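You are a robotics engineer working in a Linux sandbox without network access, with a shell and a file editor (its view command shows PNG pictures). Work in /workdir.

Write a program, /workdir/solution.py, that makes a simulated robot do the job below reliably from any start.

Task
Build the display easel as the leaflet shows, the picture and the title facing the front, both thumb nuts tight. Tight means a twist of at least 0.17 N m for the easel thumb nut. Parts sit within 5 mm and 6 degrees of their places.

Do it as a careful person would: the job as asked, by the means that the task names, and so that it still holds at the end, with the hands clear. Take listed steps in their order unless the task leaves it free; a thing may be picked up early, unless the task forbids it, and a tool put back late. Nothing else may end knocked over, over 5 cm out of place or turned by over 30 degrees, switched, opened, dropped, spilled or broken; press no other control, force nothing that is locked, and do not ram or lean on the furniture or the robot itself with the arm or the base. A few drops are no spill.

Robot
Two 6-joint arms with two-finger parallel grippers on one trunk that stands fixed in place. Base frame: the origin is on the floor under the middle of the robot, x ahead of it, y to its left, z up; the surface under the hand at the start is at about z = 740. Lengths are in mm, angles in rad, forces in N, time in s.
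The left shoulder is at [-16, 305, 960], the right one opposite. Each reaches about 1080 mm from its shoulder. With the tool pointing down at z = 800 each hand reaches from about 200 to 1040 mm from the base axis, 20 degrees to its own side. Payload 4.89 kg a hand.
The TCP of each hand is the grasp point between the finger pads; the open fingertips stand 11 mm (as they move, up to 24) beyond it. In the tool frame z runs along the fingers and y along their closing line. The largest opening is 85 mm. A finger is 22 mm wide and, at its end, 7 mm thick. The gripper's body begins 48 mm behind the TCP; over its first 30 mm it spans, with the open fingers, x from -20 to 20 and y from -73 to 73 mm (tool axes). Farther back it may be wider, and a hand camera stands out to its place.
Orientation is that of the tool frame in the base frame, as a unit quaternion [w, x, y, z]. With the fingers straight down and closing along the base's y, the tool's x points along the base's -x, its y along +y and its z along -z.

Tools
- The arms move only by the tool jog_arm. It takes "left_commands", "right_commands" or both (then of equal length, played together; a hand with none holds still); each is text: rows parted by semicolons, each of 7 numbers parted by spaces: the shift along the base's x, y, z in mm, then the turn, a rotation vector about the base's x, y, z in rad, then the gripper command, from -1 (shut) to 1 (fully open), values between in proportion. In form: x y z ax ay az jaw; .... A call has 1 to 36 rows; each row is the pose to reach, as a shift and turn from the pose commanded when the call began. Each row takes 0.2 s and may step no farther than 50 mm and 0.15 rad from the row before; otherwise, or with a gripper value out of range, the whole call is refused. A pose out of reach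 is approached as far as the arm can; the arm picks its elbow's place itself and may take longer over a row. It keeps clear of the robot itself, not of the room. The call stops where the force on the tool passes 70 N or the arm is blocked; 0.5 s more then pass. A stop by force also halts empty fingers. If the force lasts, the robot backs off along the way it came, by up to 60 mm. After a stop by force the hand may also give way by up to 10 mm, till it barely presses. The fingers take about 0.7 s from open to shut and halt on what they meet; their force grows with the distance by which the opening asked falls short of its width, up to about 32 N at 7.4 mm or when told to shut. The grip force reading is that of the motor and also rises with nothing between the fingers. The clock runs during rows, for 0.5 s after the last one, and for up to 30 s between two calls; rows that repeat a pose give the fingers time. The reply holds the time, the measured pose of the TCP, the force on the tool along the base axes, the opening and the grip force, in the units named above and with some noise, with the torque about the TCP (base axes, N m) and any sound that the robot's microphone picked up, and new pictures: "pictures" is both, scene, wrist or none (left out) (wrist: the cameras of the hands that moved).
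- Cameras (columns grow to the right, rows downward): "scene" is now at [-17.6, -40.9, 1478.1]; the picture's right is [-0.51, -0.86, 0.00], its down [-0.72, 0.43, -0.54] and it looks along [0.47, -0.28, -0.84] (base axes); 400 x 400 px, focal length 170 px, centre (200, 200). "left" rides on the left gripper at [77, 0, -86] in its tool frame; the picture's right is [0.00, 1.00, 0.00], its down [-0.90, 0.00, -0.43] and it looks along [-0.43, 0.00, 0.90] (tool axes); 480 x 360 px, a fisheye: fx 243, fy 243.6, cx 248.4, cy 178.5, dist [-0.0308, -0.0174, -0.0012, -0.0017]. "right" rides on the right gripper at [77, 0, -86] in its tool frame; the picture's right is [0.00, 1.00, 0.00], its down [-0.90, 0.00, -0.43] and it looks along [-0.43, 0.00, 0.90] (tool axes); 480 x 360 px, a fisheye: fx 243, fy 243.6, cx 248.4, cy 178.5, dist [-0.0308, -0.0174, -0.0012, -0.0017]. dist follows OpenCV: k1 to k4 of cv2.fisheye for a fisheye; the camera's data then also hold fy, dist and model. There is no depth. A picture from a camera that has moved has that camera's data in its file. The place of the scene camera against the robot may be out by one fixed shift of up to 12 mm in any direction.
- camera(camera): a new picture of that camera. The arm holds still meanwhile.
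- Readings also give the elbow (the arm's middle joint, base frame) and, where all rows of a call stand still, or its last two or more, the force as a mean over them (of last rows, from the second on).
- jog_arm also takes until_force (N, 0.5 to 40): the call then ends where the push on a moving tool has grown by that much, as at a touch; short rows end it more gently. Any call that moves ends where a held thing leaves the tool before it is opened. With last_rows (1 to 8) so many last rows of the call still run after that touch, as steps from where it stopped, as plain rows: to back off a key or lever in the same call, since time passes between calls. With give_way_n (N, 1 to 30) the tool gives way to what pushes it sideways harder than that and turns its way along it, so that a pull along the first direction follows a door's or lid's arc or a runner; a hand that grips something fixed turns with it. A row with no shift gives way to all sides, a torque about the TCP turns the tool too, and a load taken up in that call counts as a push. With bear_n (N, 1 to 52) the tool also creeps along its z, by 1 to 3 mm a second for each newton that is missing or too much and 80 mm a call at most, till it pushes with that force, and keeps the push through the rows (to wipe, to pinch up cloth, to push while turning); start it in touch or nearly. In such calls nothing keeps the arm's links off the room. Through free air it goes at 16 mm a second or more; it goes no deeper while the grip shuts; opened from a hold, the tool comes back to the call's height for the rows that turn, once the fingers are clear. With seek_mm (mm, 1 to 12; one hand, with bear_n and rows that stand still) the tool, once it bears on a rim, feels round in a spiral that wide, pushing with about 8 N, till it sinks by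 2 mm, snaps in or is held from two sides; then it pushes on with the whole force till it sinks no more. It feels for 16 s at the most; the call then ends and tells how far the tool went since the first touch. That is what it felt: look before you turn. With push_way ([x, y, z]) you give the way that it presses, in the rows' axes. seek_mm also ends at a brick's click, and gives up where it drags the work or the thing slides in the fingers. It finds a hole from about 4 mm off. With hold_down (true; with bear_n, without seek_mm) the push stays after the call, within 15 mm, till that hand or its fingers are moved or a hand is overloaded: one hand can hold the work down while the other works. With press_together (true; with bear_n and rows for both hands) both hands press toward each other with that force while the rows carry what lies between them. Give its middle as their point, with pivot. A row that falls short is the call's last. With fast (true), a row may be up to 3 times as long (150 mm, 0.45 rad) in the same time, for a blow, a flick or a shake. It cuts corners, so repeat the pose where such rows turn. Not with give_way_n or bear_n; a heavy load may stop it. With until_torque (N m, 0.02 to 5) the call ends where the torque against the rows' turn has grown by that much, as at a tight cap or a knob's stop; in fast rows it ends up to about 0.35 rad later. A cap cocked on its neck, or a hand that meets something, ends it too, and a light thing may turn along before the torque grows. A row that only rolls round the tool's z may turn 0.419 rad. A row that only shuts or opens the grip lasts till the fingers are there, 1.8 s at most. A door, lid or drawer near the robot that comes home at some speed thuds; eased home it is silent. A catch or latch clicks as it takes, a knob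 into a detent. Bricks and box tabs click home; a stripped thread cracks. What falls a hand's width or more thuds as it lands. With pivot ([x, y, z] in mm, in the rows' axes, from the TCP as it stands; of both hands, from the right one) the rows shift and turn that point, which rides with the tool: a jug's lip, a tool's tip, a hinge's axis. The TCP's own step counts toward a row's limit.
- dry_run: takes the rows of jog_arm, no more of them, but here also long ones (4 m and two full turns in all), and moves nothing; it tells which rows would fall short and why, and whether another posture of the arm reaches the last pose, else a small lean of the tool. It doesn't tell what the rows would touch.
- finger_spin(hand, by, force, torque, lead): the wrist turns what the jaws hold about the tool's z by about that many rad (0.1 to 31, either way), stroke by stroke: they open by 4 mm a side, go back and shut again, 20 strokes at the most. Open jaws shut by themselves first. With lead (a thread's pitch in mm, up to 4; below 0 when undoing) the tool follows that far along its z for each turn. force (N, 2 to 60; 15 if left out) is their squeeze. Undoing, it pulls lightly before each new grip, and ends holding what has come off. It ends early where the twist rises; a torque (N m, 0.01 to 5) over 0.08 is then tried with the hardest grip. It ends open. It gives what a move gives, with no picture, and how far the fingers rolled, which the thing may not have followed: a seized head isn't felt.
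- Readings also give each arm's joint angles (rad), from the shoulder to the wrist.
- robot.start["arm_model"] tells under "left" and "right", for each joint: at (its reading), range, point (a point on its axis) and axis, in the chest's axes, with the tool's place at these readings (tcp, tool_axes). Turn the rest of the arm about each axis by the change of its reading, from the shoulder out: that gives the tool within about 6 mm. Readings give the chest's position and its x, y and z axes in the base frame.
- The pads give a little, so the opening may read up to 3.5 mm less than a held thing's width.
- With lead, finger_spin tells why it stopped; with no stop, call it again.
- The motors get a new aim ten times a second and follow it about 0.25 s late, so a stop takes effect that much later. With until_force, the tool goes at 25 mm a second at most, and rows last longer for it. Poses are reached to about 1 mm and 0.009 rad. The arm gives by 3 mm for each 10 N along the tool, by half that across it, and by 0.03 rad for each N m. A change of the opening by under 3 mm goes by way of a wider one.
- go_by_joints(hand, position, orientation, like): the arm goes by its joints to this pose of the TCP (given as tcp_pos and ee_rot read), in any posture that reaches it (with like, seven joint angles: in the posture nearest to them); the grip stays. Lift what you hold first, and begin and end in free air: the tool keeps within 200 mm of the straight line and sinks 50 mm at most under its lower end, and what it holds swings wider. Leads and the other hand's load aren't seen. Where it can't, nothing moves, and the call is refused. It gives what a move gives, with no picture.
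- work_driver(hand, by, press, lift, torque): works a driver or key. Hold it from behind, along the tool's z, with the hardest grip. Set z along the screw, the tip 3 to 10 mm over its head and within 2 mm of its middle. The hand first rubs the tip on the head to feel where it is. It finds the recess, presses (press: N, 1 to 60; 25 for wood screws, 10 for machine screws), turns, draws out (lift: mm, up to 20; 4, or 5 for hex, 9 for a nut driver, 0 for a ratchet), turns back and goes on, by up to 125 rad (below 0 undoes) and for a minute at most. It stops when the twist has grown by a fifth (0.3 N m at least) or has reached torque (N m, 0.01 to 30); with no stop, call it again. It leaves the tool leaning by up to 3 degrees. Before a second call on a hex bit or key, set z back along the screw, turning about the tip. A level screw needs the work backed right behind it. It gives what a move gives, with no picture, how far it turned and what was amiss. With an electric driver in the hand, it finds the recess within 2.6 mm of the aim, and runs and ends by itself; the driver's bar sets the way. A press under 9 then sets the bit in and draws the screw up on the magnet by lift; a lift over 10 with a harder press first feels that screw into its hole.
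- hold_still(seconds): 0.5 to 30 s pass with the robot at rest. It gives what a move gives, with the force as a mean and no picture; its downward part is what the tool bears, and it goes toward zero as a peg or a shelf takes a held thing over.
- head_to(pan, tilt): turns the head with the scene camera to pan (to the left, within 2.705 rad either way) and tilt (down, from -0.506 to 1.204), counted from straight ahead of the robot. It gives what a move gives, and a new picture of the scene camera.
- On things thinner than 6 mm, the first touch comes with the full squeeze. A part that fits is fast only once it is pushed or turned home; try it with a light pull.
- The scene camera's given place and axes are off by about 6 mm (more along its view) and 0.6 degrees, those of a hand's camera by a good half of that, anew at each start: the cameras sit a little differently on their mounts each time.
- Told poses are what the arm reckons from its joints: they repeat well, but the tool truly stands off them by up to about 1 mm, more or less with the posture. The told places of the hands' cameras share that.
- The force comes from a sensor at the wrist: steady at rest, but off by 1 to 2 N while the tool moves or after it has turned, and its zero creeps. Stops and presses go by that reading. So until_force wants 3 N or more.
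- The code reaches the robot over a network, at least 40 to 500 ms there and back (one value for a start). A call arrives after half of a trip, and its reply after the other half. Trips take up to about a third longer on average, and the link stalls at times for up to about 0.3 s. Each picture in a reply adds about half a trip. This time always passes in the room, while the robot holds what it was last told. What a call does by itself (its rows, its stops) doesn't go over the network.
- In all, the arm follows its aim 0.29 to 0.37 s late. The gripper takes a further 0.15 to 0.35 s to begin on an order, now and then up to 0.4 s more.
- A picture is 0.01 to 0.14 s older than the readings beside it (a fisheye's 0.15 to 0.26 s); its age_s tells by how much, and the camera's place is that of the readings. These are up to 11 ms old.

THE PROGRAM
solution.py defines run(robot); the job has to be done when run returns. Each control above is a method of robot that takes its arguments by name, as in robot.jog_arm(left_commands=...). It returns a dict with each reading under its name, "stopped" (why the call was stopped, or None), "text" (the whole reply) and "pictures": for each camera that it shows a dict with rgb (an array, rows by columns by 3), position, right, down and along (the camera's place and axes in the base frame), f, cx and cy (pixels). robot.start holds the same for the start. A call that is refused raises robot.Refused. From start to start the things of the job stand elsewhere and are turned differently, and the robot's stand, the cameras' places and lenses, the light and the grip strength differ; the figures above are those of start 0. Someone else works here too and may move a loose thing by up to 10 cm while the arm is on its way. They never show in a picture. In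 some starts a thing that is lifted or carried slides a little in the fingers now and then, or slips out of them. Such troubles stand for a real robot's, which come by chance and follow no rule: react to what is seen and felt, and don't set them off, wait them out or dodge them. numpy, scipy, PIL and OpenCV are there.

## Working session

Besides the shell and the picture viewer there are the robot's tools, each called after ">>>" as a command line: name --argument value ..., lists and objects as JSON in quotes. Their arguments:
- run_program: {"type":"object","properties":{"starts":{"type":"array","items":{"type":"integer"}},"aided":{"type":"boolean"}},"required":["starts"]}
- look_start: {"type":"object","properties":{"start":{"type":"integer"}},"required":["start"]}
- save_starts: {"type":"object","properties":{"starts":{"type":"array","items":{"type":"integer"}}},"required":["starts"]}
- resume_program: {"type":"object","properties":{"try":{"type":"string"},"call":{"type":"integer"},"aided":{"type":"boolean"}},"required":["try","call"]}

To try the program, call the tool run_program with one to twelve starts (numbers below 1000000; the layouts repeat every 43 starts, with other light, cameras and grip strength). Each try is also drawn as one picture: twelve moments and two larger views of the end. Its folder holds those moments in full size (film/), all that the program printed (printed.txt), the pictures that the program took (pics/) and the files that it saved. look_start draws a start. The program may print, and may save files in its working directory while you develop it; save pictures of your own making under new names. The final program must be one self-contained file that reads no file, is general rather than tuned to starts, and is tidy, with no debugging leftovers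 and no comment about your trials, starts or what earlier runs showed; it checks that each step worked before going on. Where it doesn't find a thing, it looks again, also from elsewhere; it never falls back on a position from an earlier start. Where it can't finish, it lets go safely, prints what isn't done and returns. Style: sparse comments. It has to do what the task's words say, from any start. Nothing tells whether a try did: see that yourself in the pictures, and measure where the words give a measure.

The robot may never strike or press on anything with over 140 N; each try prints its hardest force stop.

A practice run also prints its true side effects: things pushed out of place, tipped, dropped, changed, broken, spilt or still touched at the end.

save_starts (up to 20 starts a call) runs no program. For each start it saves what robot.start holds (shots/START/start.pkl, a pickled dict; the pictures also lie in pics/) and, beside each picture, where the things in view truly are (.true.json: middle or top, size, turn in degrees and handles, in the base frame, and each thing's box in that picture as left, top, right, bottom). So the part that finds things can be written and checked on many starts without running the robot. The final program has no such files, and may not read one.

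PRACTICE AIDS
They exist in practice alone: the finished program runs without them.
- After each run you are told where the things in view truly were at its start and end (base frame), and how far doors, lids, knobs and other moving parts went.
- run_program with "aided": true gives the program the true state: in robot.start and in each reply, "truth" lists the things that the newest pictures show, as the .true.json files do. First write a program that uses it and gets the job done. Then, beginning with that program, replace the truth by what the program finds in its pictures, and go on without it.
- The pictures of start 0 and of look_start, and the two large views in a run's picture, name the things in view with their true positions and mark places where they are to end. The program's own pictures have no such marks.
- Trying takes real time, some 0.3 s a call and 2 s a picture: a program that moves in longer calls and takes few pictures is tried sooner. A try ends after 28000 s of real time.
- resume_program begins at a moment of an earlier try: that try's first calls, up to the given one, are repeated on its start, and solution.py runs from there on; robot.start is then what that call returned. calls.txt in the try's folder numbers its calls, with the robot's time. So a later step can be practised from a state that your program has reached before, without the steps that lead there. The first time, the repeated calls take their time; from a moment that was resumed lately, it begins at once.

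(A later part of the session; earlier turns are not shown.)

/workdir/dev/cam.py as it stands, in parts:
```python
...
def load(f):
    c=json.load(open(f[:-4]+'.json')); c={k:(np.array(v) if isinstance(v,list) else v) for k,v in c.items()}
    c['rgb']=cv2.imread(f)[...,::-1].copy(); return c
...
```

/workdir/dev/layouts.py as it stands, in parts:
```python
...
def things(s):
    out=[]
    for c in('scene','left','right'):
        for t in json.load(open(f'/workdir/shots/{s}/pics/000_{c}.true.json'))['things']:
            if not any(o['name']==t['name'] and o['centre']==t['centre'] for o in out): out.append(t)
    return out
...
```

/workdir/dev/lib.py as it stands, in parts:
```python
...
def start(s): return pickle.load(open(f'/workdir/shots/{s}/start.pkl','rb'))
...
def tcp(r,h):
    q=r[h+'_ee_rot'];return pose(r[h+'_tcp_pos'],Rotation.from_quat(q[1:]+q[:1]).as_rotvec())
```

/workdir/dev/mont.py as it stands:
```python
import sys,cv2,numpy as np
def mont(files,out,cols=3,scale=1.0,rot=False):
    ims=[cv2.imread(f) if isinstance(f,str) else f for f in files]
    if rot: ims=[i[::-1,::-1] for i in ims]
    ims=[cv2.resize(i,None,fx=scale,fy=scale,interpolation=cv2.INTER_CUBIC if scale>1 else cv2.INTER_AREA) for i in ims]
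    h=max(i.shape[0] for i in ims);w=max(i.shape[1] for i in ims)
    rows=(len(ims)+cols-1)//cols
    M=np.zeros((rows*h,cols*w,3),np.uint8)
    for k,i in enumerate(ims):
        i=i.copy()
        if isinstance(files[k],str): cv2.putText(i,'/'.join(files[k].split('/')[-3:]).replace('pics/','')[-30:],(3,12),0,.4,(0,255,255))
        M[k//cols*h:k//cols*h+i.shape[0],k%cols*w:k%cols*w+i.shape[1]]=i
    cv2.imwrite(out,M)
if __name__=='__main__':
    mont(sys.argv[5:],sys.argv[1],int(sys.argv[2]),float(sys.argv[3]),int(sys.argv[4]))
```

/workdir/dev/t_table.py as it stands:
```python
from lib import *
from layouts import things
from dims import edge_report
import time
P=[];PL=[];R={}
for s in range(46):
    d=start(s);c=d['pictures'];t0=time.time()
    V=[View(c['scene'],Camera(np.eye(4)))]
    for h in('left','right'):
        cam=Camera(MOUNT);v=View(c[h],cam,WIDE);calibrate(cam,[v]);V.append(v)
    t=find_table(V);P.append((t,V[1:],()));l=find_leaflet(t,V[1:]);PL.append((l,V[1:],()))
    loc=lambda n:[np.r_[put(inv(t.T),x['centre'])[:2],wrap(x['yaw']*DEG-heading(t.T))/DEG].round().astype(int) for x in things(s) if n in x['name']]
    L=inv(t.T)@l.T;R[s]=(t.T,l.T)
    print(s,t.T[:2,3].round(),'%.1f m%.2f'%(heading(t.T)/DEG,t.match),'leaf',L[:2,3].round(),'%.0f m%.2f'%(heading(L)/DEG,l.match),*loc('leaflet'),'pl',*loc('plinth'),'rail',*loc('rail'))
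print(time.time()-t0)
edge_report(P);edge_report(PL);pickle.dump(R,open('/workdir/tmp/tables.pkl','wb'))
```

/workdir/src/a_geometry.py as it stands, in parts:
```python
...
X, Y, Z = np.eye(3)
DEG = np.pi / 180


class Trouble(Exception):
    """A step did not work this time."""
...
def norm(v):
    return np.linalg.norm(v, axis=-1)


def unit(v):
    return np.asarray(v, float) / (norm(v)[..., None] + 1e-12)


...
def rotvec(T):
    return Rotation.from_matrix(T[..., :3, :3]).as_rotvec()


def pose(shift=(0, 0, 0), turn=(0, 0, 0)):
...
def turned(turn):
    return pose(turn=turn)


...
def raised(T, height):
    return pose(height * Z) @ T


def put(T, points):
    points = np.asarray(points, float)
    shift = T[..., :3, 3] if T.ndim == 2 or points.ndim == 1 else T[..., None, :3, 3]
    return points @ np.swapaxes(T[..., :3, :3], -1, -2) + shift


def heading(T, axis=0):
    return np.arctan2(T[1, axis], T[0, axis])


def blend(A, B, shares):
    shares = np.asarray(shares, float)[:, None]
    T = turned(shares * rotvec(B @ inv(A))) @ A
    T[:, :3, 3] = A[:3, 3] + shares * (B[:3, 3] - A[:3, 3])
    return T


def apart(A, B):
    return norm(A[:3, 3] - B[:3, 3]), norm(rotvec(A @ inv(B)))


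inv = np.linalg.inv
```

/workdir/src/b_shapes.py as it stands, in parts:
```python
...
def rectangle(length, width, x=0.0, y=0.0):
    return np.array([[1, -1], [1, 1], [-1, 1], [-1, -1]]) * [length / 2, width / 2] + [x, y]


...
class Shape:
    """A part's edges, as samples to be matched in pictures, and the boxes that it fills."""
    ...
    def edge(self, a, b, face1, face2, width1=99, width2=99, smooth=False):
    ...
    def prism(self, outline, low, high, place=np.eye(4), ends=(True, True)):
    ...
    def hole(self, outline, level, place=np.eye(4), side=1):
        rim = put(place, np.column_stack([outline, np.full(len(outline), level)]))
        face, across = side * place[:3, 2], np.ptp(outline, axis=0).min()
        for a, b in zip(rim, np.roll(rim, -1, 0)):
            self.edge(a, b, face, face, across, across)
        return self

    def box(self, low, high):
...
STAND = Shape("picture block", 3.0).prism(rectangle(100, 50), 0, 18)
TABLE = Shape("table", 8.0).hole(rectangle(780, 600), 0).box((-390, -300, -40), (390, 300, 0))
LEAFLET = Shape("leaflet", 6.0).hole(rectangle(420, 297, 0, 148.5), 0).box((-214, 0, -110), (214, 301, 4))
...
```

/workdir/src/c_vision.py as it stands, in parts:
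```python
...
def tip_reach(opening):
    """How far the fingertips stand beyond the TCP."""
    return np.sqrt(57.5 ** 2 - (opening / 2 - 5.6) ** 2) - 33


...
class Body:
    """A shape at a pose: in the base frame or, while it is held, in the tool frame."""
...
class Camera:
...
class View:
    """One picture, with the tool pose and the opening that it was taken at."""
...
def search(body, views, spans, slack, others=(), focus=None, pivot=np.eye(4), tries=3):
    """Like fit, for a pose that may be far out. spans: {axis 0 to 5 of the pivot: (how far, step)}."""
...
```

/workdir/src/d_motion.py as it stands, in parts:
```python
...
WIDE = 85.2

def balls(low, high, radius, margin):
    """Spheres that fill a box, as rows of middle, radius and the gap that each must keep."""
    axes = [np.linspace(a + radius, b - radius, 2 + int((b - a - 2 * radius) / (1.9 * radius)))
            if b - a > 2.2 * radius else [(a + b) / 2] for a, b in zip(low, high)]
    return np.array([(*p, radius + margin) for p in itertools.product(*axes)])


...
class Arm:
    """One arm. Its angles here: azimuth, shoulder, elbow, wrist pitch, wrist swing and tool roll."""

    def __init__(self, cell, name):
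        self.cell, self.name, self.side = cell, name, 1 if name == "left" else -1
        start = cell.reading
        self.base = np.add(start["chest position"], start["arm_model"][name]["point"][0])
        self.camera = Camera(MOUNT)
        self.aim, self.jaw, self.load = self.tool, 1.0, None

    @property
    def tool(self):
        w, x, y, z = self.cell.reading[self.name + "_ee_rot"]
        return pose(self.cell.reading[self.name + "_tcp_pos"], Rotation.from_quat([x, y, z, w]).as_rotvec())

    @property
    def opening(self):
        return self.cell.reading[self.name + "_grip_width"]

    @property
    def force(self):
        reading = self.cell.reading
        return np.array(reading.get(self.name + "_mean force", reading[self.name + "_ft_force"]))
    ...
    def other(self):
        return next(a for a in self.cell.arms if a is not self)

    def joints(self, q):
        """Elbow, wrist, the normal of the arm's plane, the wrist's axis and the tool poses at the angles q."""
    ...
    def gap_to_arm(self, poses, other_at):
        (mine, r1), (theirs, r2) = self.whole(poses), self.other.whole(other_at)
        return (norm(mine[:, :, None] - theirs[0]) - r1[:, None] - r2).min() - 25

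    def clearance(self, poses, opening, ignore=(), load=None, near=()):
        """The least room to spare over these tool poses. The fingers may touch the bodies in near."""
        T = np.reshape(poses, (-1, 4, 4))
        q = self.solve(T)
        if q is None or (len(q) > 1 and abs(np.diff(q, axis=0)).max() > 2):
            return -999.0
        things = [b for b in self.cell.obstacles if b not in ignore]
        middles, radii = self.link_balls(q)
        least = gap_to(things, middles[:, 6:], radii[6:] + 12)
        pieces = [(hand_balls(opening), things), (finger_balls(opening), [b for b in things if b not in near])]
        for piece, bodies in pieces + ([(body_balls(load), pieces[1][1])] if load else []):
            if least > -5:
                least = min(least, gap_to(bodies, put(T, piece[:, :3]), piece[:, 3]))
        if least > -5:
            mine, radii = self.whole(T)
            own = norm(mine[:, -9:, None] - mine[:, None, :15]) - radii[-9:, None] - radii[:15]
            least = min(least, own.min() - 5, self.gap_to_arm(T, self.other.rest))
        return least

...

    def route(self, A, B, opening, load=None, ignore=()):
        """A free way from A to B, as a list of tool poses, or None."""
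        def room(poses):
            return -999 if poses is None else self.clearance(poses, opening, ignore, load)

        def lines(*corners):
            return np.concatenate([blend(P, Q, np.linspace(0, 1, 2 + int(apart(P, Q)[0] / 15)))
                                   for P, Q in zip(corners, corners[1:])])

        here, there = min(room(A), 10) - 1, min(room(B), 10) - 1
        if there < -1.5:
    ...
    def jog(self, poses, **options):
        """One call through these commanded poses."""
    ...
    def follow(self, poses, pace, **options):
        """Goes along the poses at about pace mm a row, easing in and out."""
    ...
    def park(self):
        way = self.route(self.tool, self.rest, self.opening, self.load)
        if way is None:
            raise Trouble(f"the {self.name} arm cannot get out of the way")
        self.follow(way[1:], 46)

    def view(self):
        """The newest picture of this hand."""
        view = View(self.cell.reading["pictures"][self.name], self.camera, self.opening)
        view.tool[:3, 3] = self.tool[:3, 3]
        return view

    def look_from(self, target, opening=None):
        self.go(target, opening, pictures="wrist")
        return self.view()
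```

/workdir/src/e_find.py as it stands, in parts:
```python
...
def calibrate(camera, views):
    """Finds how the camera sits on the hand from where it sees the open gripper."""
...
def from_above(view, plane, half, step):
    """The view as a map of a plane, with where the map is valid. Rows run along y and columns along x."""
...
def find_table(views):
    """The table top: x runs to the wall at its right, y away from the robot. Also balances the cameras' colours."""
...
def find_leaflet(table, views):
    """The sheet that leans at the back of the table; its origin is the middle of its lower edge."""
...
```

View /workdir/tmp/a.png

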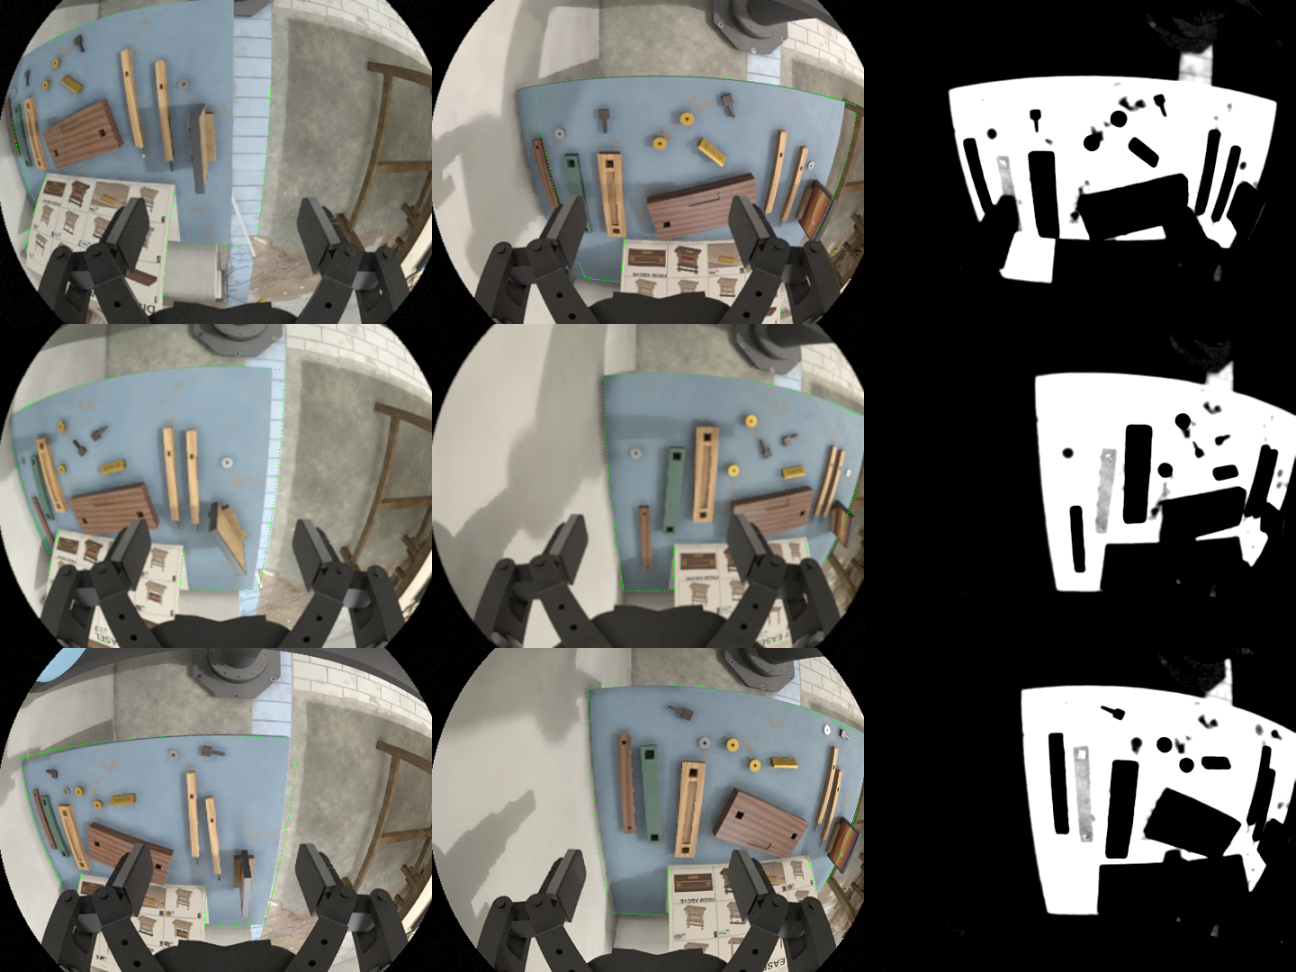

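```bash
cd /workdir && python3 - <<'E'
p='src/b_shapes.py';s=open(p).read()
s=s.replace('TABLE = Shape("table", 8.0).hole(rectangle(780, 600), 0).box((-390, -300, -40), (390, 300, 0))',
'''TABLE = Shape("table", 8.0).box((-390, -300, -40), (390, 300, 0))
for _a, _b in itertools.pairwise([(-340, -300, 0), (390, -300, 0), (390, 300, 0), (-340, 300, 0)]):
    TABLE.edge(_a, _b, Z, Z)''')
open(p,'w').write(s)
E
cd dev && python3 t_table.py 2>&1 | awk '{print}' | sed 's/leaf.*pl/pl/' | paste - - | head -30
```

```text
0 [ 499. -314.] -90.0 m0.52 pl [ 10 -18  -2] rail [339 -79  83]	1 [674.  32.] -45.1 m0.70 pl [ -1 -36   5] rail [339 -50  87]
2 [ 650. -355.] -90.0 m0.78 pl [-5  4 10] rail [314  85  91]	3 [ 652. -405.] -90.1 m0.74 pl [  23   -5 -168] rail [345 -90  98]
4 [ 551. -356.] -89.6 m0.73 pl [-13 -25 167] rail [ 295   87 -101]	5 [676. 102.] -44.6 m0.68 pl [-18 -47   5] rail [310 -32  83]
6 [ 549. -353.] -90.0 m0.56 pl [ 9 -5  0] rail [ 340 -131  -95]	7 [677. 173.] -45.0 m0.75 pl [ 28 -12   3] rail [355 -66  93]
8 [676. 174.] -44.9 m0.68 pl [27 -8  8] rail [350 -57  96]	9 [677. 172.] -44.8 m0.71 pl [ 32 -15   2] rail [336  16  88]
10 [677. 102.] -45.0 m0.83 pl [ 31 -23   6] rail [348  21  92]	11 [ 599. -305.] -90.0 m0.68 pl [  5 -20  13] rail [329  23  81]
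12 [ 549. -352.] -89.9 m0.72 pl [21  3  9] rail [ 358 -125   98]	13 [ 652. -407.] -89.9 m0.72 pl [  33   -9 -178] rail [ 346 -118   92]
14 [ 650. -355.] -89.9 m0.71 pl [ 15 -18  -5] rail [ 245 -205  174]	15 [710. 138.] -45.0 m0.56 pl [ 11 -21 -21] rail [ 312 -100   97]
16 [ 499. -260.] -89.4 m0.57 pl [ 32 -60  -1] rail [337 -19  86]	17 [ 597. -301.] -89.7 m0.62 pl [-10 -32   6] rail [358 -24  93]
18 [677.  31.] -44.8 m0.65 pl [ 28 -13  10] rail [326 -79  79]	19 [711. 138.] -45.1 m0.65 pl [ -4 -56 175] rail [362 -86 -90]
20 [ 601. -310.] -89.8 m0.55 pl [ 11 -17 -15] rail [327   3  81]	21 [ 649. -310.] -90.3 m0.51 pl [ 12 -16 160] rail [ 319 -103   91]
22 [ 651. -256.] -90.0 m0.81 pl [   8  -31 -180] rail [ 341 -159   87]	23 [683.  92.] -45.3 m0.59 pl [ -3 -41  -3] rail [307 -78  92]
24 [ 651. -404.] -89.9 m0.74 pl [ -4 -32  15] rail [336 -79  83]	25 [ 701. -315.] -89.9 m0.73 pl [ 8 -4  6] rail [ 334 -132   91]
26 [ 650. -406.] -90.1 m0.80 pl [ 2 -3  7] rail [341   2  80]	27 [674. 174.] -45.0 m0.74 pl [10 -6 -8] rail [322  -8 100]
28 [ 599. -306.] -90.0 m0.63 pl [ -1 -58   0] rail [340 -35  82]	29 [ 651. -403.] -89.7 m0.59 pl [ -2 -31  14] rail [345 -88  93]
30 [ 602. -306.] -90.0 m0.78 pl [ -1 -29  -1] rail [326   9  84]	31 [678. 173.] -44.8 m0.66 pl [  8 -37   0] rail [336  17  92]
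32 [ 650. -257.] -90.1 m0.73 pl [  -5   -6 -180] rail [338 -46  97]	33 [688. 166.] -45.6 m0.55 pl [ -7 -37 -17] rail [ 335 -110   88]
34 [ 601. -305.] -90.1 m0.72 pl [22 -9 -4] rail [338 -88  85]	35 [ 697. -314.] -89.9 m0.68 pl [19  3 -1] rail [329  57  83]
36 [674. 171.] -44.2 m0.62 pl [  9  10 -11] rail [343 -96  83]	37 [713.  67.] -45.3 m0.75 pl [ -7 -26  -2] rail [ 204 -271    8]
38 [ 551. -305.] -90.0 m0.59 pl [-18 -45   3] rail [ 354 -112   77]	39 [ 550. -353.] -90.2 m0.67 pl [ 21 -31   2] rail [358 -30  89]
40 [675.  30.] -45.0 m0.64 pl [ 24 -46   2] rail [343 -88  96]	41 [674. 174.] -45.1 m0.76 pl [ 24 -42   5] rail [340  10  87]
42 [ 653. -306.] -90.1 m0.76 pl [ 11 -19 -17] rail [350 -61  84]	43 [ 501. -305.] -90.1 m0.62 pl [ 19 -20  -2] rail [348 -80  83]
44 [676.  31.] -45.2 m0.49 pl [ -3 -37   5] rail [337 -50  87]	45 [ 652. -356.] -90.3 m0.70 pl [-5  2 10] rail [313  85  91]
0.8896427154541016	table
   [  25. -300.    0.] t 0 d [ 0.    0.12 -0.92] w4385	   [390.  -0.   0.] t 1 d [ 0.04 -0.   -0.02] w2907
   [ 25. 300.   0.] t 0 d [-0.    0.08 -0.6 ] w1463	leaflet
   [210.  148.5   0. ] t 1 d [ 0.32 -0.    0.25] w1269	   [  0. 297.   0.] t 0 d [0.   0.23 2.  ] w74
   [-210.   148.5    0. ] t 1 d [-0.18  0.    0.28] w1160	   [-0.  0.  0.] t 0 d [-0.    0.74  0.87] w3385
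```

```bash
cd /workdir/dev && python3 - <<'E'
from lib import *
ims=[]
PL=Shape('p',10).prism(rectangle(250,1100,15,0),790,797.5)
for s in (2,36):
    d=start(s);c=d['pictures']
    v=View(c['scene'],Camera(np.eye(4)))
    col,valid,pts=from_above(v,pose((100,0,797.5)),(300,700),2.5)
    im=np.ascontiguousarray((255*(col[...,::-1]/255)**.6).astype(np.uint8).transpose(1,0,2))
    for y in range(-700,701,100): im[::6,int((y+700)/2.5)]=(0,255,0)
    for x in range(-200,401,100): im[int((x+200)/2.5),::6]=(0,255,0)
    ims.append(im)
mont(ims,'/workdir/tmp/a.png',1,1.8)
E
```

```text
(no output)
```

View /workdir/tmp/a.png

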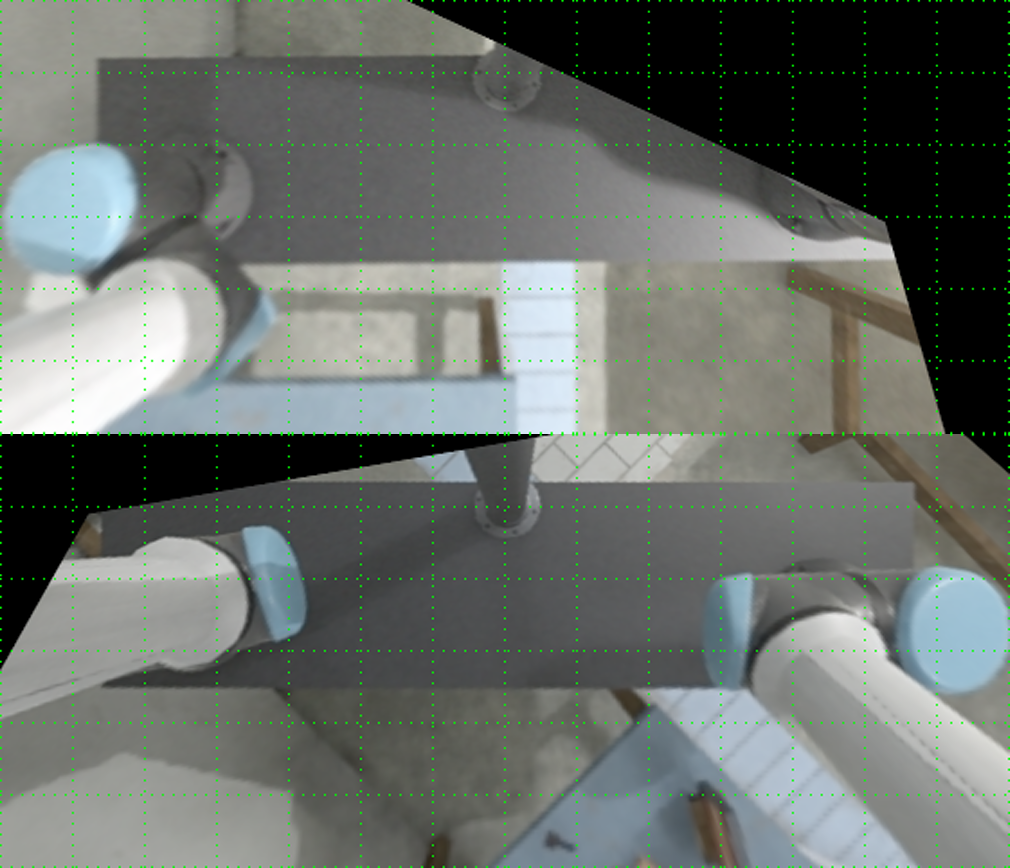

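```bash
cd /workdir && python3 - <<'E'
p='src/d_motion.py';s=open(p).read()
s=s.replace('''    def clearance(self, poses, opening, ignore=(), load=None, near=()):''','''    def clearance(self, poses, opening, ignore=(), load=None, near=(), other_at=None):''')
s=s.replace("self.gap_to_arm(T, self.other.rest))","self.gap_to_arm(T, self.other.rest if other_at is None else other_at))")
s=s.replace('''    def route(self, A, B, opening, load=None, ignore=()):''','''    def route(self, A, B, opening, load=None, ignore=(), other_at=None):''')
s=s.replace("self.clearance(poses, opening, ignore, load)\n","self.clearance(poses, opening, ignore, load, other_at=other_at)\n")
s=s.replace('''        def lines(*corners):
            return np.concatenate([blend(P, Q, np.linspace(0, 1, 2 + int(apart(P, Q)[0] / 15)))
                                   for P, Q in zip(corners, corners[1:])])

''','')
s=s.replace("way = self.route(self.tool, self.rest, self.opening, self.load)","way = self.route(self.tool, self.rest, self.opening, self.load, other_at=self.other.tool)")
s=s.replace('''    @property
    def rest(self):
        return self.joints(np.array([[0.5 if self.side > 0 else -0.1, -0.45, 1.65, 0, np.pi / 2, 0]]))[-1][0]

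''','')
s=s.replace('''        self.aim, self.jaw, self.load = self.tool, 1.0, None
''','''        self.aim, self.jaw, self.load = self.tool, 1.0, None
        self.rest = self.joints(np.array([[0.6 if self.side > 0 else -0.3, -0.5, 1.6, 0, np.pi / 2, 0]]))[-1][0]
''')
s=s.replace('''    def view(self):
''','''    def set_opening(self, opening):
        self.jaw = min(1.0, opening / 42.5 - 1)
        self.jog([self.aim] * 3)

    def settle(self, target, points=((0, 0, 0),), within=0.3):
        """Trims the aim till these points of the tool stand where the target pose has them."""
        for _ in range(5):
            miss = put(target, points) - put(self.tool, points)
            if norm(miss).max() < within:
                return
            change = target @ inv(self.tool) if len(miss) > 1 else pose(miss[0])
            self.jog(blend(self.aim, change @ self.aim, [0.7, 0.7]))

    def reach(self, shift, force, pace=3.0):
        """Moves straight till it is there or meets something; returns how much of the way is left."""
        start, length = self.tool[:3, 3], norm(shift)
        count = int(np.clip(length / pace + 1, 2, 35))
        self.jog(blend(self.aim, pose(shift) @ self.aim, np.arange(1, count + 1) / count), until_force=force)
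        return length - (self.tool[:3, 3] - start) @ unit(shift)

    def view(self):
''')
open(p,'w').write(s)
p='src/a_geometry.py';s=open(p).read()
s=s.replace('''inv = np.linalg.inv
''','''def lines(*corners):
    return np.concatenate([blend(A, B, np.linspace(0, 1, 2 + int(apart(A, B)[0] / 15)))
                           for A, B in itertools.pairwise(corners)])
''').replace("DEG = np.pi / 180\n","DEG = np.pi / 180\ninv = np.linalg.inv\n")
open(p,'w').write(s)
E
cat > src/f_cell.py <<'E'

# ---------------------------------------------------------------- the workplace

ROOM = Shape("wall and bench", 1).box((388, -2000, -740), (900, 2000, 2000)).box((-900, 295, -740), (900, 1500, 215))
ROOM.box((-100, 340, 0), (900, 1500, 420))
TRUNK = Shape("robot's trunk", 1).box((-135, -570, 0), (162, 570, 800)).box((-150, -60, 0), (-40, 60, 1650))
TRUNK.box((-150, -100, 1400), (30, 100, 1650))


class Cell:
    """The robot, and what is known of the things round it."""

    def __init__(self, robot):
        self.robot, self.reading = robot, robot.start
        self.arms = [Arm(self, "right"), Arm(self, "left")]
        self.fixed, self.loose, self.built = [], [], []
        self.table = self.plinth = None

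    @property
    def obstacles(self):
        return self.fixed + self.loose + self.built

    def call(self, name, **arguments):
        try:
            self.reading = getattr(self.robot, name)(**arguments)
        except self.robot.Refused as refusal:
            raise Trouble(f"{name} was refused: {refusal}")
        return self.reading

    def furnish(self, table, leaflet):
        self.table, self.leaflet = table, leaflet
        self.fixed = [table, leaflet, Body(ROOM, table.T), Body(TRUNK, np.eye(4))]

    def get_bearings(self):
        views = [View(self.reading["pictures"]["scene"], Camera(np.eye(4)))] + [arm.view() for arm in self.arms]
        for view in views[1:]:
            calibrate(view.camera, [view])
        table = find_table(views)
        self.furnish(table, find_leaflet(table, views))
        self.loose = [Body(Shape("anything", 1).box((-390, -300, 0), (390, 300, 120)), table.T)]
        views = views[1:] + self.overview()
        for arm in self.arms:
            calibrate(arm.camera, [v for v in views if v.camera is arm.camera])
        slack = [10, 10, 0, 0, 0, 0.05]
        search(table, views, {0: (24, 3), 1: (9, 3), 5: (DEG, DEG / 2)}, slack, [self.leaflet])
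        self.furnish(table, fit(self.leaflet, views, slack, pivot=turned(-LEAFLET_LEAN * X)))
        return views

    def look_down(self, point, heights):
        """A picture from about straight over the point, or None if no arm gets there."""
        options = []
        for arm, height, side, lean, back in itertools.product(self.arms, heights, (-90, -45, -135, 0, -180),
                                                               (0, 20), (0, 60, 130)):
            toward = unit((self.table.T[:3, 3] - 150 * self.table.T[:3, 1] - point) * [1, 1, 0])
            T = pose(point + height * Z + back * toward) @ hand_turn(heading(self.table.T) / DEG + side, lean)
            T = T @ pose(-MOUNT[:3, 3])
            cost = apart(arm.tool, T)[0] / 4 + abs(side + 90) + 3 * lean + 2 * back + abs(height - heights[0])
            options.append((cost, arm, T))
        for _, arm, T in sorted(options, key=lambda o: o[0]):
            if not arm.load and arm.clearance(T, WIDE) > 15 and arm.route(arm.tool, T, WIDE) is not None:
                return arm.look_from(T, WIDE)
        return None

    def overview(self):
        spots = (220, -50), (220, -230), (-20, -230), (-20, -50), (-250, -50), (-250, -230)
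        views = [self.look_down(put(self.table.T, (x, y, 0)), (320, 380, 440)) for x, y in spots]
        return [v for v in views if v]

E
python3 - <<'E'
p='/workdir/src/d_motion.py';s=open(p).read()
s=s.replace('''def balls(''','''def hand_turn(side, lean):
    """A hand that points down, with its camera to that side and leaning so far toward it (both in degrees)."""
    return turned(side * DEG * Z) @ turned(lean * DEG * Y) @ turned(np.pi * X)


def balls(''',1)
open(p,'w').write(s)
E
cat > dev/build.sh <<'E'
#!/bin/bash
# usage: build.sh [extra dev files...]
cd /workdir
python3 - "$@" <<'P'
import glob,sys
parts=[open(f).read().strip('\n') for f in sorted(glob.glob('src/[a-z]_*.py'))+sys.argv[1:]]
open('solution.py','w').write('\n\n\n'.join(parts)+'\n')
P
python3 -m py_compile solution.py && wc -l solution.py; rm -rf __pycache__
E
chmod +x dev/build.sh
cat > dev/x1.py <<'E'
import pickle
np.set_printoptions(suppress=True,precision=2,linewidth=160)
NAMES={'weighted easel plinth':PLINTH,'easel post':POST,'tusk peg':PEG,'thick washer':WASHER,'wide picture ledge':LEDGE,'display picture':PICTURE,'clamp bar':CLAMP,'head rail':RAIL,'sloped title block':TITLE,'easel thumb nut':NUT,'grooved picture block':STAND}
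def truth_bodies(T):
    B=[]
    for t in T:
        s=NAMES.get(t['name'])
        if s is None: continue
        R=turned(Z*t['yaw']*DEG)
        if s is POST and t['tilt']>45: R=R@turned(-X*np.pi/2)
        B.append(Body(s,pose(t['centre'])@R@pose(-s.middle)))
    return B
LOG=[]
_call=Cell.call
def call(self,name,**kw):
    r=_call(self,name,**kw);LOG.append((name,kw,r));return r
Cell.call=call
def tr(cell,name): print('   truth',[(t['centre'],t['yaw'],t['tilt'],t['foot_top_z']) for t in cell.reading['truth'] if name in t['name']])
def note(arm,tag):
    r=arm.cell.reading;print(tag,'#%d'%len(LOG),arm.tool[:3,3],'w',arm.opening,'F',arm.force,'M',r[arm.name+'_moment'],[l for l in r['text'].split('\n') if not l.startswith(('left','right','chest','head','time'))])
def G(tip,side,lean,w): return pose(tip)@hand_turn(side,lean)@pose(-tip_reach(w)*Z)
def pick(cell,arm,part,g,w,op):
    v=arm.look_from(raised(part.T@g,55),op);c=part.middle
    piv=inv(part.T)@pose(part.middle)
    search(part,[v],{0:(6,1.5),1:(6,1.5)},[3,3,.3,0,0,.05 if part.shape not in(NUT,WASHER) else 0],cell.loose,pivot=piv);print(part.shape.name,'refit',part.middle-c,'%.2f'%part.match)
    T=part.T@g;arm.follow([raised(T,15)],20);arm.settle(raised(T,15));left=arm.reach(-15*Z,6)
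    arm.set_opening(0);note(arm,' shut')
    cell.loose.remove(part);arm.load=Body(part.shape,inv(arm.tool)@part.T,True);print(' off',(arm.load.T@g)[:3,3])
    arm.load.T=pose((arm.load.T@g)[:3,3]*[1,0,1])@inv(g)
    arm.follow([raised(arm.aim,40)],15,pictures='wrist');note(arm,' lifted')
def inhand(arm,v):
    b=arm.load;T0=b.T;fit(b,[v],[1,.3,1,.003,.03,.003],pivot=inv(b.T)@pose(15*Z));D=pose(-15*Z)@b.T@inv(T0)@pose(15*Z);print(' inhand',D[:3,3],rotvec(D)/DEG,'%.2f'%b.match)
def insert(cell,arm,seat,way,travel,op,force,over=3):
    P=cell.plinth
    def tool(d): return P.T@pose(-d*way)@seat@inv(arm.load.T)
    v=arm.look_from(tool(travel+25));inhand(arm,v);c=P.middle;fit(P,[v],[2,2,.5,0,0,.02],[arm.load]+cell.built);print(' plinth',P.middle-c,'%.2f'%P.match)
    arm.follow([tool(travel+5)],10,pictures='wrist');v2=arm.view();inhand(arm,v2);fit(P,[v,v2],[2,2,.5,0,0,.02],[arm.load]+cell.built);print(' plinth',P.middle-c,'%.2f'%P.match)
    arm.settle(tool(travel+5),[arm.load.T[:3,3]]);print(' miss',(arm.tool@arm.load.T)[:3,3]-(tool(travel+5)@arm.load.T)[:3,3])
    left=arm.reach(P.T[:3,:3]@way*(travel+5+over),force,2 if travel<60 else 5);note(arm,' in');S=inv(P.T)@arm.tool@arm.load.T;print(' left',left-over,'seat',S[:3,3]);tr(cell,arm.load.shape.name)
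    arm.jog([arm.aim]*3,pictures='wrist');note(arm,' still');inhand(arm,arm.view())
    b=Body(arm.load.shape,arm.tool@arm.load.T);cell.built.append(b);arm.aim=arm.tool;arm.set_opening(op);arm.load=None
    return b
def run(robot):
  try:
    cell=Cell(robot);views=cell.get_bearings();print(cell.table.T[:3,3],heading(cell.table.T)/DEG,len(views),cell.reading['time_s'])
    cell.loose=truth_bodies(cell.reading['truth']);get=lambda s:[b for b in cell.loose if b.shape is s]
    arm=cell.arms[0];P=cell.plinth=get(PLINTH)[0];fit(P,views,[3,3,0,0,0,.05],cell.loose)
    g=G((0,14.5,27),0,0,81)
    pick(cell,arm,P,g,81,WIDE);tr(cell,'plinth');arm.reach(-42*Z,6);note(arm,'down');arm.set_opening(WIDE);arm.load=None;cell.built.append(P);arm.follow([raised(arm.aim,40)],20);tr(cell,'plinth')
    for x,b in zip((SPAN,-SPAN),get(POST)):
        pick(cell,arm,b,G((0,6.5-11*np.cos(60*DEG),100),-90,60,16),16,36)
        insert(cell,arm,pose((x,POST_Y,6)),-Z,24,40,15,5)
        arm.follow([arm.aim@pose(-50*Z)],15,pictures='wrist');tr(cell,'post')
    for x,b in zip((SPAN,),get(PEG)[:1]):
        pick(cell,arm,b,G((0,-10.5,1.2+11*np.sin(27*DEG)),-90,27,20),20,36)
        insert(cell,arm,pose((x,POST_Y-8,53)),Y,28,36,6,1)
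        arm.follow([pose(-20*P.T[:3,1])@arm.aim@pose(-30*Z)],15,pictures='wrist');tr(cell,'post');tr(cell,'peg')
  finally: pickle.dump((robot.start,LOG),open('log.pkl','wb'))
E
dev/build.sh dev/x1.py; cd dev; python3 - <<'E'
from layouts import things
for s in (17,30,11,34): print(s,[(t['centre'],t['yaw']) for t in things(s) if 'peg' in t['name'] or 'post' in t['name']])
E
```

```text
940 solution.py
17 [([476.0, -136.0, 748.0], -91.0), ([365.0, -200.0, 745.0], -19.0), ([539.0, -95.0, 748.0], -90.0), ([529.0, 16.0, 745.0], 163.0)]
30 [([494.0, -152.0, 748.0], -94.0), ([656.0, -210.0, 745.0], -180.0), ([550.0, -74.0, 748.0], -88.0), ([352.0, -236.0, 745.0], 97.0)]
11 [([542.0, -144.0, 748.0], -84.0), ([376.0, -234.0, 745.0], -16.0), ([539.0, -95.0, 748.0], -90.0), ([363.0, -30.0, 745.0], -67.0)]
34 [([534.0, -129.0, 748.0], -89.0), ([500.0, -188.0, 745.0], -4.0), ([624.0, -55.0, 748.0], -89.0), ([401.0, -205.0, 745.0], 35.0)]
```

>>> run_program --starts '[17]' --aided true

```text
start 17: the program crashed; ended at 93 s after 42 calls; force stops 0; side effects: none; picture: runs/009_start17/film.png
truly, at the start (base frame, mm): weighted easel plinth middle [565.0, -291.0, 755.0], turned -84.0 degrees; easel post middle [476.0, -136.0, 748.0], turned -91.0 degrees; tusk peg middle [365.0, -200.0, 745.0], turned -19.0 degrees; thick washer middle [662.0, -260.0, 743.0], turned -72.0 degrees; easel post middle [539.0, -95.0, 748.0], turned -90.0 degrees; tusk peg middle [529.0, 16.0, 745.0], turned 163.0 degrees; thick washer middle [442.0, -334.0, 743.0], turned -171.0 degrees; wide picture ledge middle [504.0, -495.0, 748.0], turned 9.0 degrees; display picture middle [649.0, -36.0, 796.0], turned 13.0 degrees; clamp bar middle [521.0, -580.0, 748.0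], turned -1.0 degrees; head rail middle [575.0, -659.0, 746.0], turned 3.0 degrees; sloped title block middle [458.0, -272.0, 750.0], turned -85.0 degrees; easel thumb nut middle [400.0, -392.0, 747.0], turned 86.0 degrees; easel thumb nut middle [448.0, -403.0, 747.0], turned -121.0 degrees; grooved picture block middle [649.0, -36.0, 749.0], turned 13.0 degrees; easel leaflet middle [799.0, -306.0, 873.0], turned -91.0 degrees
truly, at the end (base frame, mm): weighted easel plinth middle [565.0, -290.0, 755.0], turned -84.0 degrees; easel post middle [584.0, -376.0, 864.0], turned -84.0 degrees; tusk peg middle [365.0, -200.0, 745.0], turned -19.0 degrees; easel post middle [539.0, -95.0, 748.0], turned -90.0 degrees; tusk peg middle [529.0, 16.0, 745.0], turned 163.0 degrees; thick washer middle [442.0, -334.0, 743.0], turned -171.0 degrees; wide picture ledge middle [504.0, -495.0, 748.0], turned 9.0 degrees; display picture middle [649.0, -36.0, 796.0], turned 13.0 degrees; clamp bar middle [521.0, -580.0, 748.0], turned -1.0 degrees; head rail middle [575.0, -659.0, 746.0], turned 3.0 degrees; sloped title block middle [458.0, -272.0, 750.0], turned -85.0 degrees; easel thumb nut middle [400.0, -392.0, 747.0], turned 86.0 degrees; easel thumb nut middle [448.0, -403.0, 747.0], turned -121.0 degrees; easel leaflet middle [799.0, -306.0, 873.0], turned -91.0 degrees; grooved picture block middle [649.0, -36.0, 749.0], turned 13.0 degrees
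755.0], -84.0, 0, [740.0, 770.0])]
post refit [-1.52 -0.14  0.12] 0.98
 shut #29 [ 466.8 -135.4  768.2] w 16.1 F [ 0.1  -0.32  0.11] M [0.01, 0.0, -0.01] []
 off [-0.09 -0.69 -0.17]
 lifted #30 [ 466.6 -135.5  807.9] w 16.1 F [ 0.02 -0.13 -0.93] M [0.0, 0.03, -0.02] []
 inhand [-0.58 -0.12 -0.15] [ 0.02  0.12 -0.03] 0.86
 plinth [-0.98  1.37 -0.52] 0.98
 inhand [-0.33 -0.03 -0.04] [ 0.01 -0.59 -0.03] 0.90
 plinth [-0.79  1.28 -0.63] 0.96
 miss [0.31 0.91 0.48]
 in #39 [ 562.3 -378.3  855.1] w 16.1 F [-0.3 -0.4 10.6] M [0.0, -0.13, 0.0] []
 left -1.2000000000361553 seat [87.94 11.22  5.48]
   truth [([583.0, -376.0, 864.0], -84.0, 1, [746.0, 983.0]), ([539.0, -95.0, 748.0], -90.0, 90, [740.0, 756.0])]
 still #40 [ 562.3 -378.3  855.1] w 16.1 F [-0.48 -0.48 10.8 ] M [0.0, -0.09, -0.01] []
 inhand [-0.14 -0.01 -0.13] [ 0.01  0.88 -0.02] 0.68
   truth [([584.0, -376.0, 864.0], -84.0, 0, [746.0, 983.0]), ([539.0, -95.0, 748.0], -90.0, 90, [740.0, 756.0])]
Traceback (most recent call last):
  File "solution.py", line 933, in run
    pick(cell,arm,b,G((0,6.5-11*np.cos(60*DEG),100),-90,60,16),16,36)
    ~~~~^^^^^^^^^^^^^^^^^^^^^^^^^^^^^^^^^^^^^^^^^^^^^^^^^^^^^^^^^^^^^
  File "solution.py", line 905, in pick
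    v=arm.look_from(raised(part.T@g,55),op);c=part.middle
  File "solution.py", line 729, in look_from
    self.go(target, opening, pictures="wrist")
    ~~~~~~~^^^^^^^^^^^^^^^^^^^^^^^^^^^^^^^^^^^
  File "solution.py", line 690, in go
    if self.gap_to_arm(way, self.other.tool) < 40 and apart(self.other.tool, self.other.rest)[0] > 20:
       ~~~~~~~~~~~~~~~^^^^^^^^^^^^^^^^^^^^^^
  File "solution.py", line 598, in gap_to_arm
    (mine, r1), (theirs, r2) = self.whole(poses), self.other.whole(other_at)
                               ~~~~~~~~~~^^^^^^^
  File "solution.py", line 593, in whole
    middles, radii = self.link_balls(self.solve(T))
                     ~~~~~~~~~~~~~~~^^^^^^^^^^^^^^^
  File "solution.py", line 582, in link_balls
    knee, wrist, inward, axis, _ = self.joints(q)
                                   ~~~~~~~~~~~^^^
  File "solution.py", line 549, in joints
    azimuth, shoulder, elbow, pitch, swing, roll = q.T[..., None]
                                                   ^^^
AttributeError: 'NoneType' object has no attribute 'T'
```

```bash
cd /workdir && head -12 runs/009_start17/printed.txt; cut -c1-110 runs/009_start17/calls.txt | head -20
```

```text
[ 597.23 -309.96  740.  ] -89.65431196059147 8 17.5
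plinth refit [ 1.4  -2.04 -0.63] 1.00
 shut #15 [ 578.2 -290.7  778.3] w 81.1 F [-1.64 -0.02  1.43] M [0.09, -0.23, -0.09] []
 off [-0.54 -0.59 -0.77]
 lifted #16 [ 579.1 -290.1  818.7] w 81.1 F [ -0.08   0.18 -10.89] M [-0.05, -0.14, -0.02] []
   truth [([565.0, -290.0, 795.0], -84.0, 0, [780.0, 811.0])]
down #17 [ 579.4 -289.7  778.5] w 81.1 F [-0.9  0.  -8.6] M [0.05, -0.1, 0.05] ["stopped in row 15 (right hand): the force on the tool changed by as much as was asked; the commanded pose now lies on the row's line, as far along as the tool got"]
   truth [([565.0, -290.0, 755.0], -84.0, 0, [740.0, 770.0])]
post refit [-1.52 -0.14  0.12] 0.98
 shut #29 [ 466.8 -135.4  768.2] w 16.1 F [ 0.1  -0.32  0.11] M [0.01, 0.0, -0.01] []
 off [-0.09 -0.69 -0.17]
 lifted #30 [ 466.6 -135.5  807.9] w 16.1 F [ 0.02 -0.13 -0.93] M [0.0, 0.03, -0.02] []
1 4.2 s jog_arm
2 6.9 s jog_arm
3 9.9 s jog_arm
4 12.6 s jog_arm
5 14.9 s jog_arm
6 17.5 s jog_arm
7 22.7 s jog_arm
8 24.7 s jog_arm
9 25.8 s jog_arm
10 27.0 s jog_arm
11 28.1 s jog_arm
12 29.4 s jog_arm
13 30.5 s jog_arm
14 32.4 s jog_arm
15 35.0 s jog_arm
16 37.3 s jog_arm
17 41.5 s jog_arm
18 43.0 s jog_arm
19 45.0 s jog_arm
20 49.4 s jog_arm
```

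View /workdir/runs/009_start17/film.png

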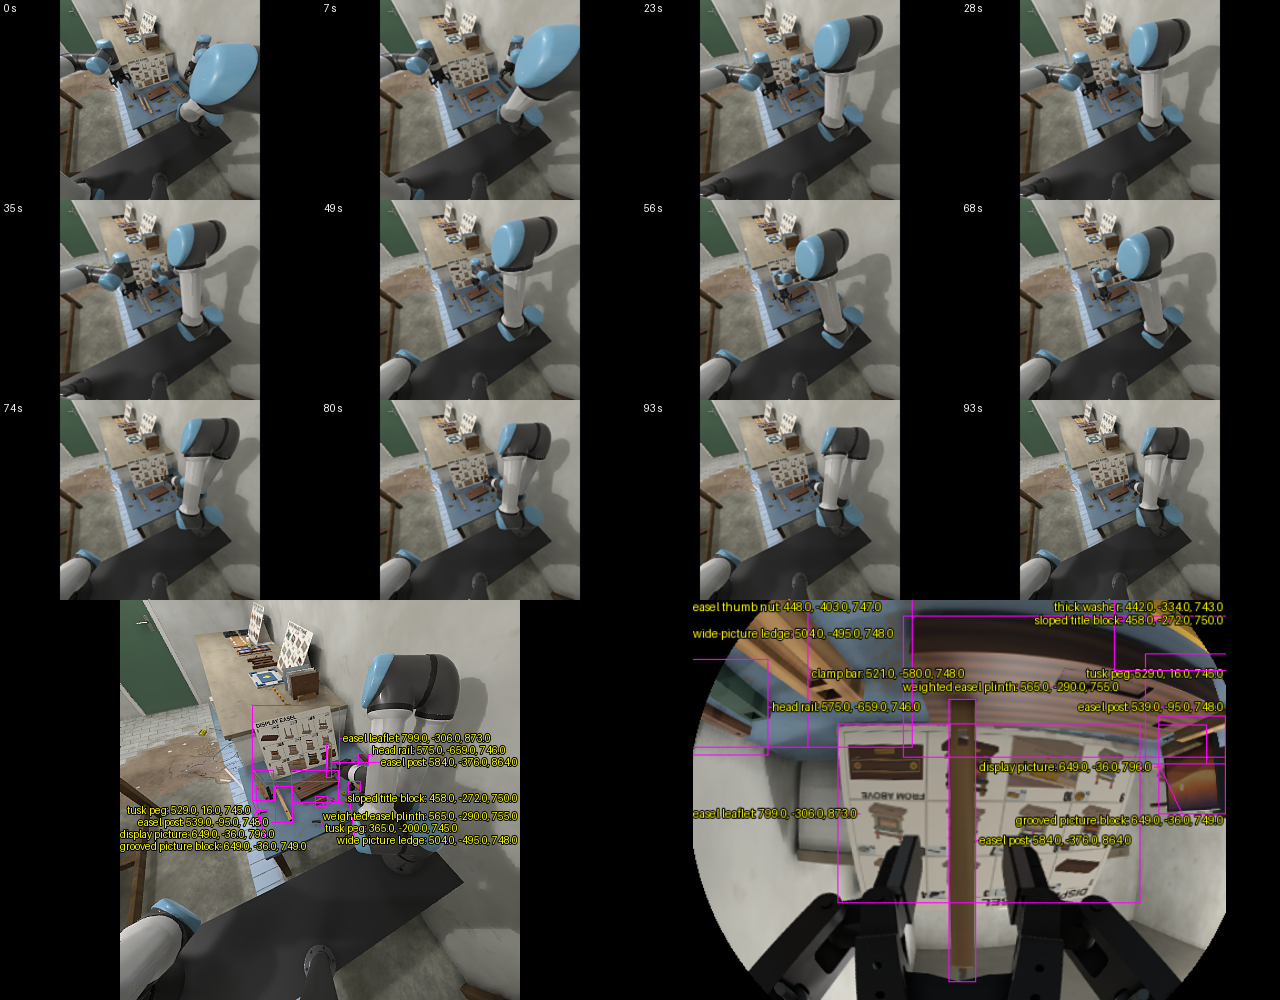

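```bash
cd /workdir/dev && cat >> lib.py <<'E'
def load(run):
    st,L=pickle.load(open(glob.glob(f'/workdir/runs/{run:03d}_*/log.pkl')[0],'rb'))[:2]
    cams={h:Camera(MOUNT) for h in('right','left')};V={}
    for k,r in enumerate([st]+[l[2] for l in L]):
        for h in cams:
            if h in (r.get('pictures') or {}):
                v=View(r['pictures'][h],cams[h],r[h+'_grip_width']);v.tool[:3,3]=r[h+'_tcp_pos'];v.hand=h;v.reply=r;V[k if k else h]=v
    if 'left' in V and 'right' in V:
        for h in cams: calibrate(cams[h],[V[h]])
        find_table([View(st['pictures']['scene'],Camera(np.eye(4))),V['right'],V['left']])
        for h in cams: calibrate(cams[h],[v for v in list(V.values())[:8] if v.hand==h and v.opening>84])
    return st,L,V
E
python3 - <<'E'
from lib import *
from ba import *
st,L,V=load(9)
print(list(V),V['right'].camera.mount[:3,3],V['left'].camera.mount[:3,3])
B=truth_bodies(L[5][2]['truth']);T0=B[0].T
for k in list(V)[:9]:
    B[0].T=T0;fit(B[0],[V[k]],[3,3,0,0,0,.05],B);print(k,V[k].hand,B[0].middle,'%.2f'%(heading(B[0].T)/DEG),'%.2f'%B[0].match, V[k].eye[:3,3],V[k].data['age_s'], rotvec(V[k].tool@inv(tcp(V[k].reply,V[k].hand)))*1000)
for k in range(31,39):
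    n,kw,r=L[k];print(k+1,r['time_s'],kw['right_commands'].split(';')[-1][:-7],r['right_tcp_pos'],r['right_ee_rot'],r['right_joint angles'])
E
```

```text
['right', 'left', 1, 2, 3, 4, 5, 6, 7, 16, 21, 30, 32, 33, 40, 42] [ 77.73   1.09 -82.92] [ 76.2   -0.69 -87.15]
right right [ 562.04 -287.56  755.  ] -84.10 0.92 [ 324.05 -528.62 1072.69] 0.229 [-0.53  0.19  0.49]
left left [ 564.85 -289.97  755.  ] -84.23 0.82 [ 484.15   -2.14 1086.58] 0.181 [-0.58  1.66  1.21]
1 right [ 561.78 -289.61  755.  ] -84.11 0.89 [ 546.96 -519.59 1057.2 ] 0.224 [-0.74  0.32  0.23]
2 right [ 562.04 -288.27  755.  ] -84.14 0.92 [ 367.36 -520.78 1057.61] 0.213 [-0.88  0.41  0.31]
3 right [ 562.62 -288.77  755.  ] -84.31 0.92 [ 365.46 -280.96 1057.6 ] 0.217 [-1.1   0.32  0.3 ]
4 right [ 563.08 -289.94  755.  ] -83.96 0.94 [ 546.18 -279.65 1057.01] 0.217 [-1.47  0.55  0.62]
5 left [ 564.83 -290.15  755.  ] -84.18 0.92 [ 546.15  -51.24 1060.99] 0.17 [-0.37  1.75  1.01]
6 left [ 564.56 -290.74  755.  ] -84.49 0.93 [ 365.75  -52.94 1061.39] 0.183 [-0.41  1.75  1.1 ]
7 right [ 564.32 -291.56  755.  ] -83.89 0.95 [ 583.32 -365.73  917.54] 0.212 [-0.23  2.35 -0.43]
32 74.4  -40.0080 -99.7322 17.5459 -0.2102 -0.6582 -0.0327  [563.7, -380.6, 906.3] [0.5, -0.049, 0.864, 0.027] [-0.417, 0.487, 0.0, 2.632, 4.102, 1.119, -0.284]
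33 76.8  -0.5289 1.4619 -21.1239 0.0008 -0.0021 0.0072  [562.8, -379.3, 884.6] [0.5, -0.049, 0.864, 0.027] [-0.412, 0.592, 0.0, 2.627, 4.201, 1.122, -0.283]
34 78.1  -0.4962 0.5500 0.1535 -0.0000 0.0000 0.0000  [561.9, -378.9, 885.6] [0.5, -0.049, 0.864, 0.027] [-0.412, 0.586, 0.0, 2.628, 4.201, 1.122, -0.283]
35 79.2  0.1338 0.2700 -0.5465 -0.0000 0.0000 0.0000  [562.2, -378.0, 884.4] [0.5, -0.049, 0.864, 0.027] [-0.408, 0.592, 0.0, 2.627, 4.204, 1.126, -0.279]
36 80.4  -0.0762 -0.3600 0.2935 -0.0000 0.0000 0.0000  [562.0, -378.7, 885.6] [0.5, -0.049, 0.864, 0.027] [-0.412, 0.588, 0.0, 2.628, 4.201, 1.122, -0.281]
37 81.5  0.0638 0.1300 -0.5465 -0.0000 0.0000 0.0000  [562.0, -378.9, 884.4] [0.5, -0.049, 0.864, 0.027] [-0.412, 0.593, 0.0, 2.628, 4.206, 1.124, -0.281]
38 82.6  0.0638 0.2700 0.2935 -0.0000 0.0000 0.0000  [562.4, -377.6, 885.3] [0.5, -0.049, 0.864, 0.027] [-0.408, 0.588, 0.0, 2.627, 4.201, 1.126, -0.279]
39 86.9  -0.0000 0.0000 -34.0000 -0.0000 0.0000 0.0000  [562.3, -378.3, 855.1] [0.504, -0.05, 0.862, 0.027] [-0.41, 0.74, 0.0, 2.608, 4.342, 1.122, -0.279]
```

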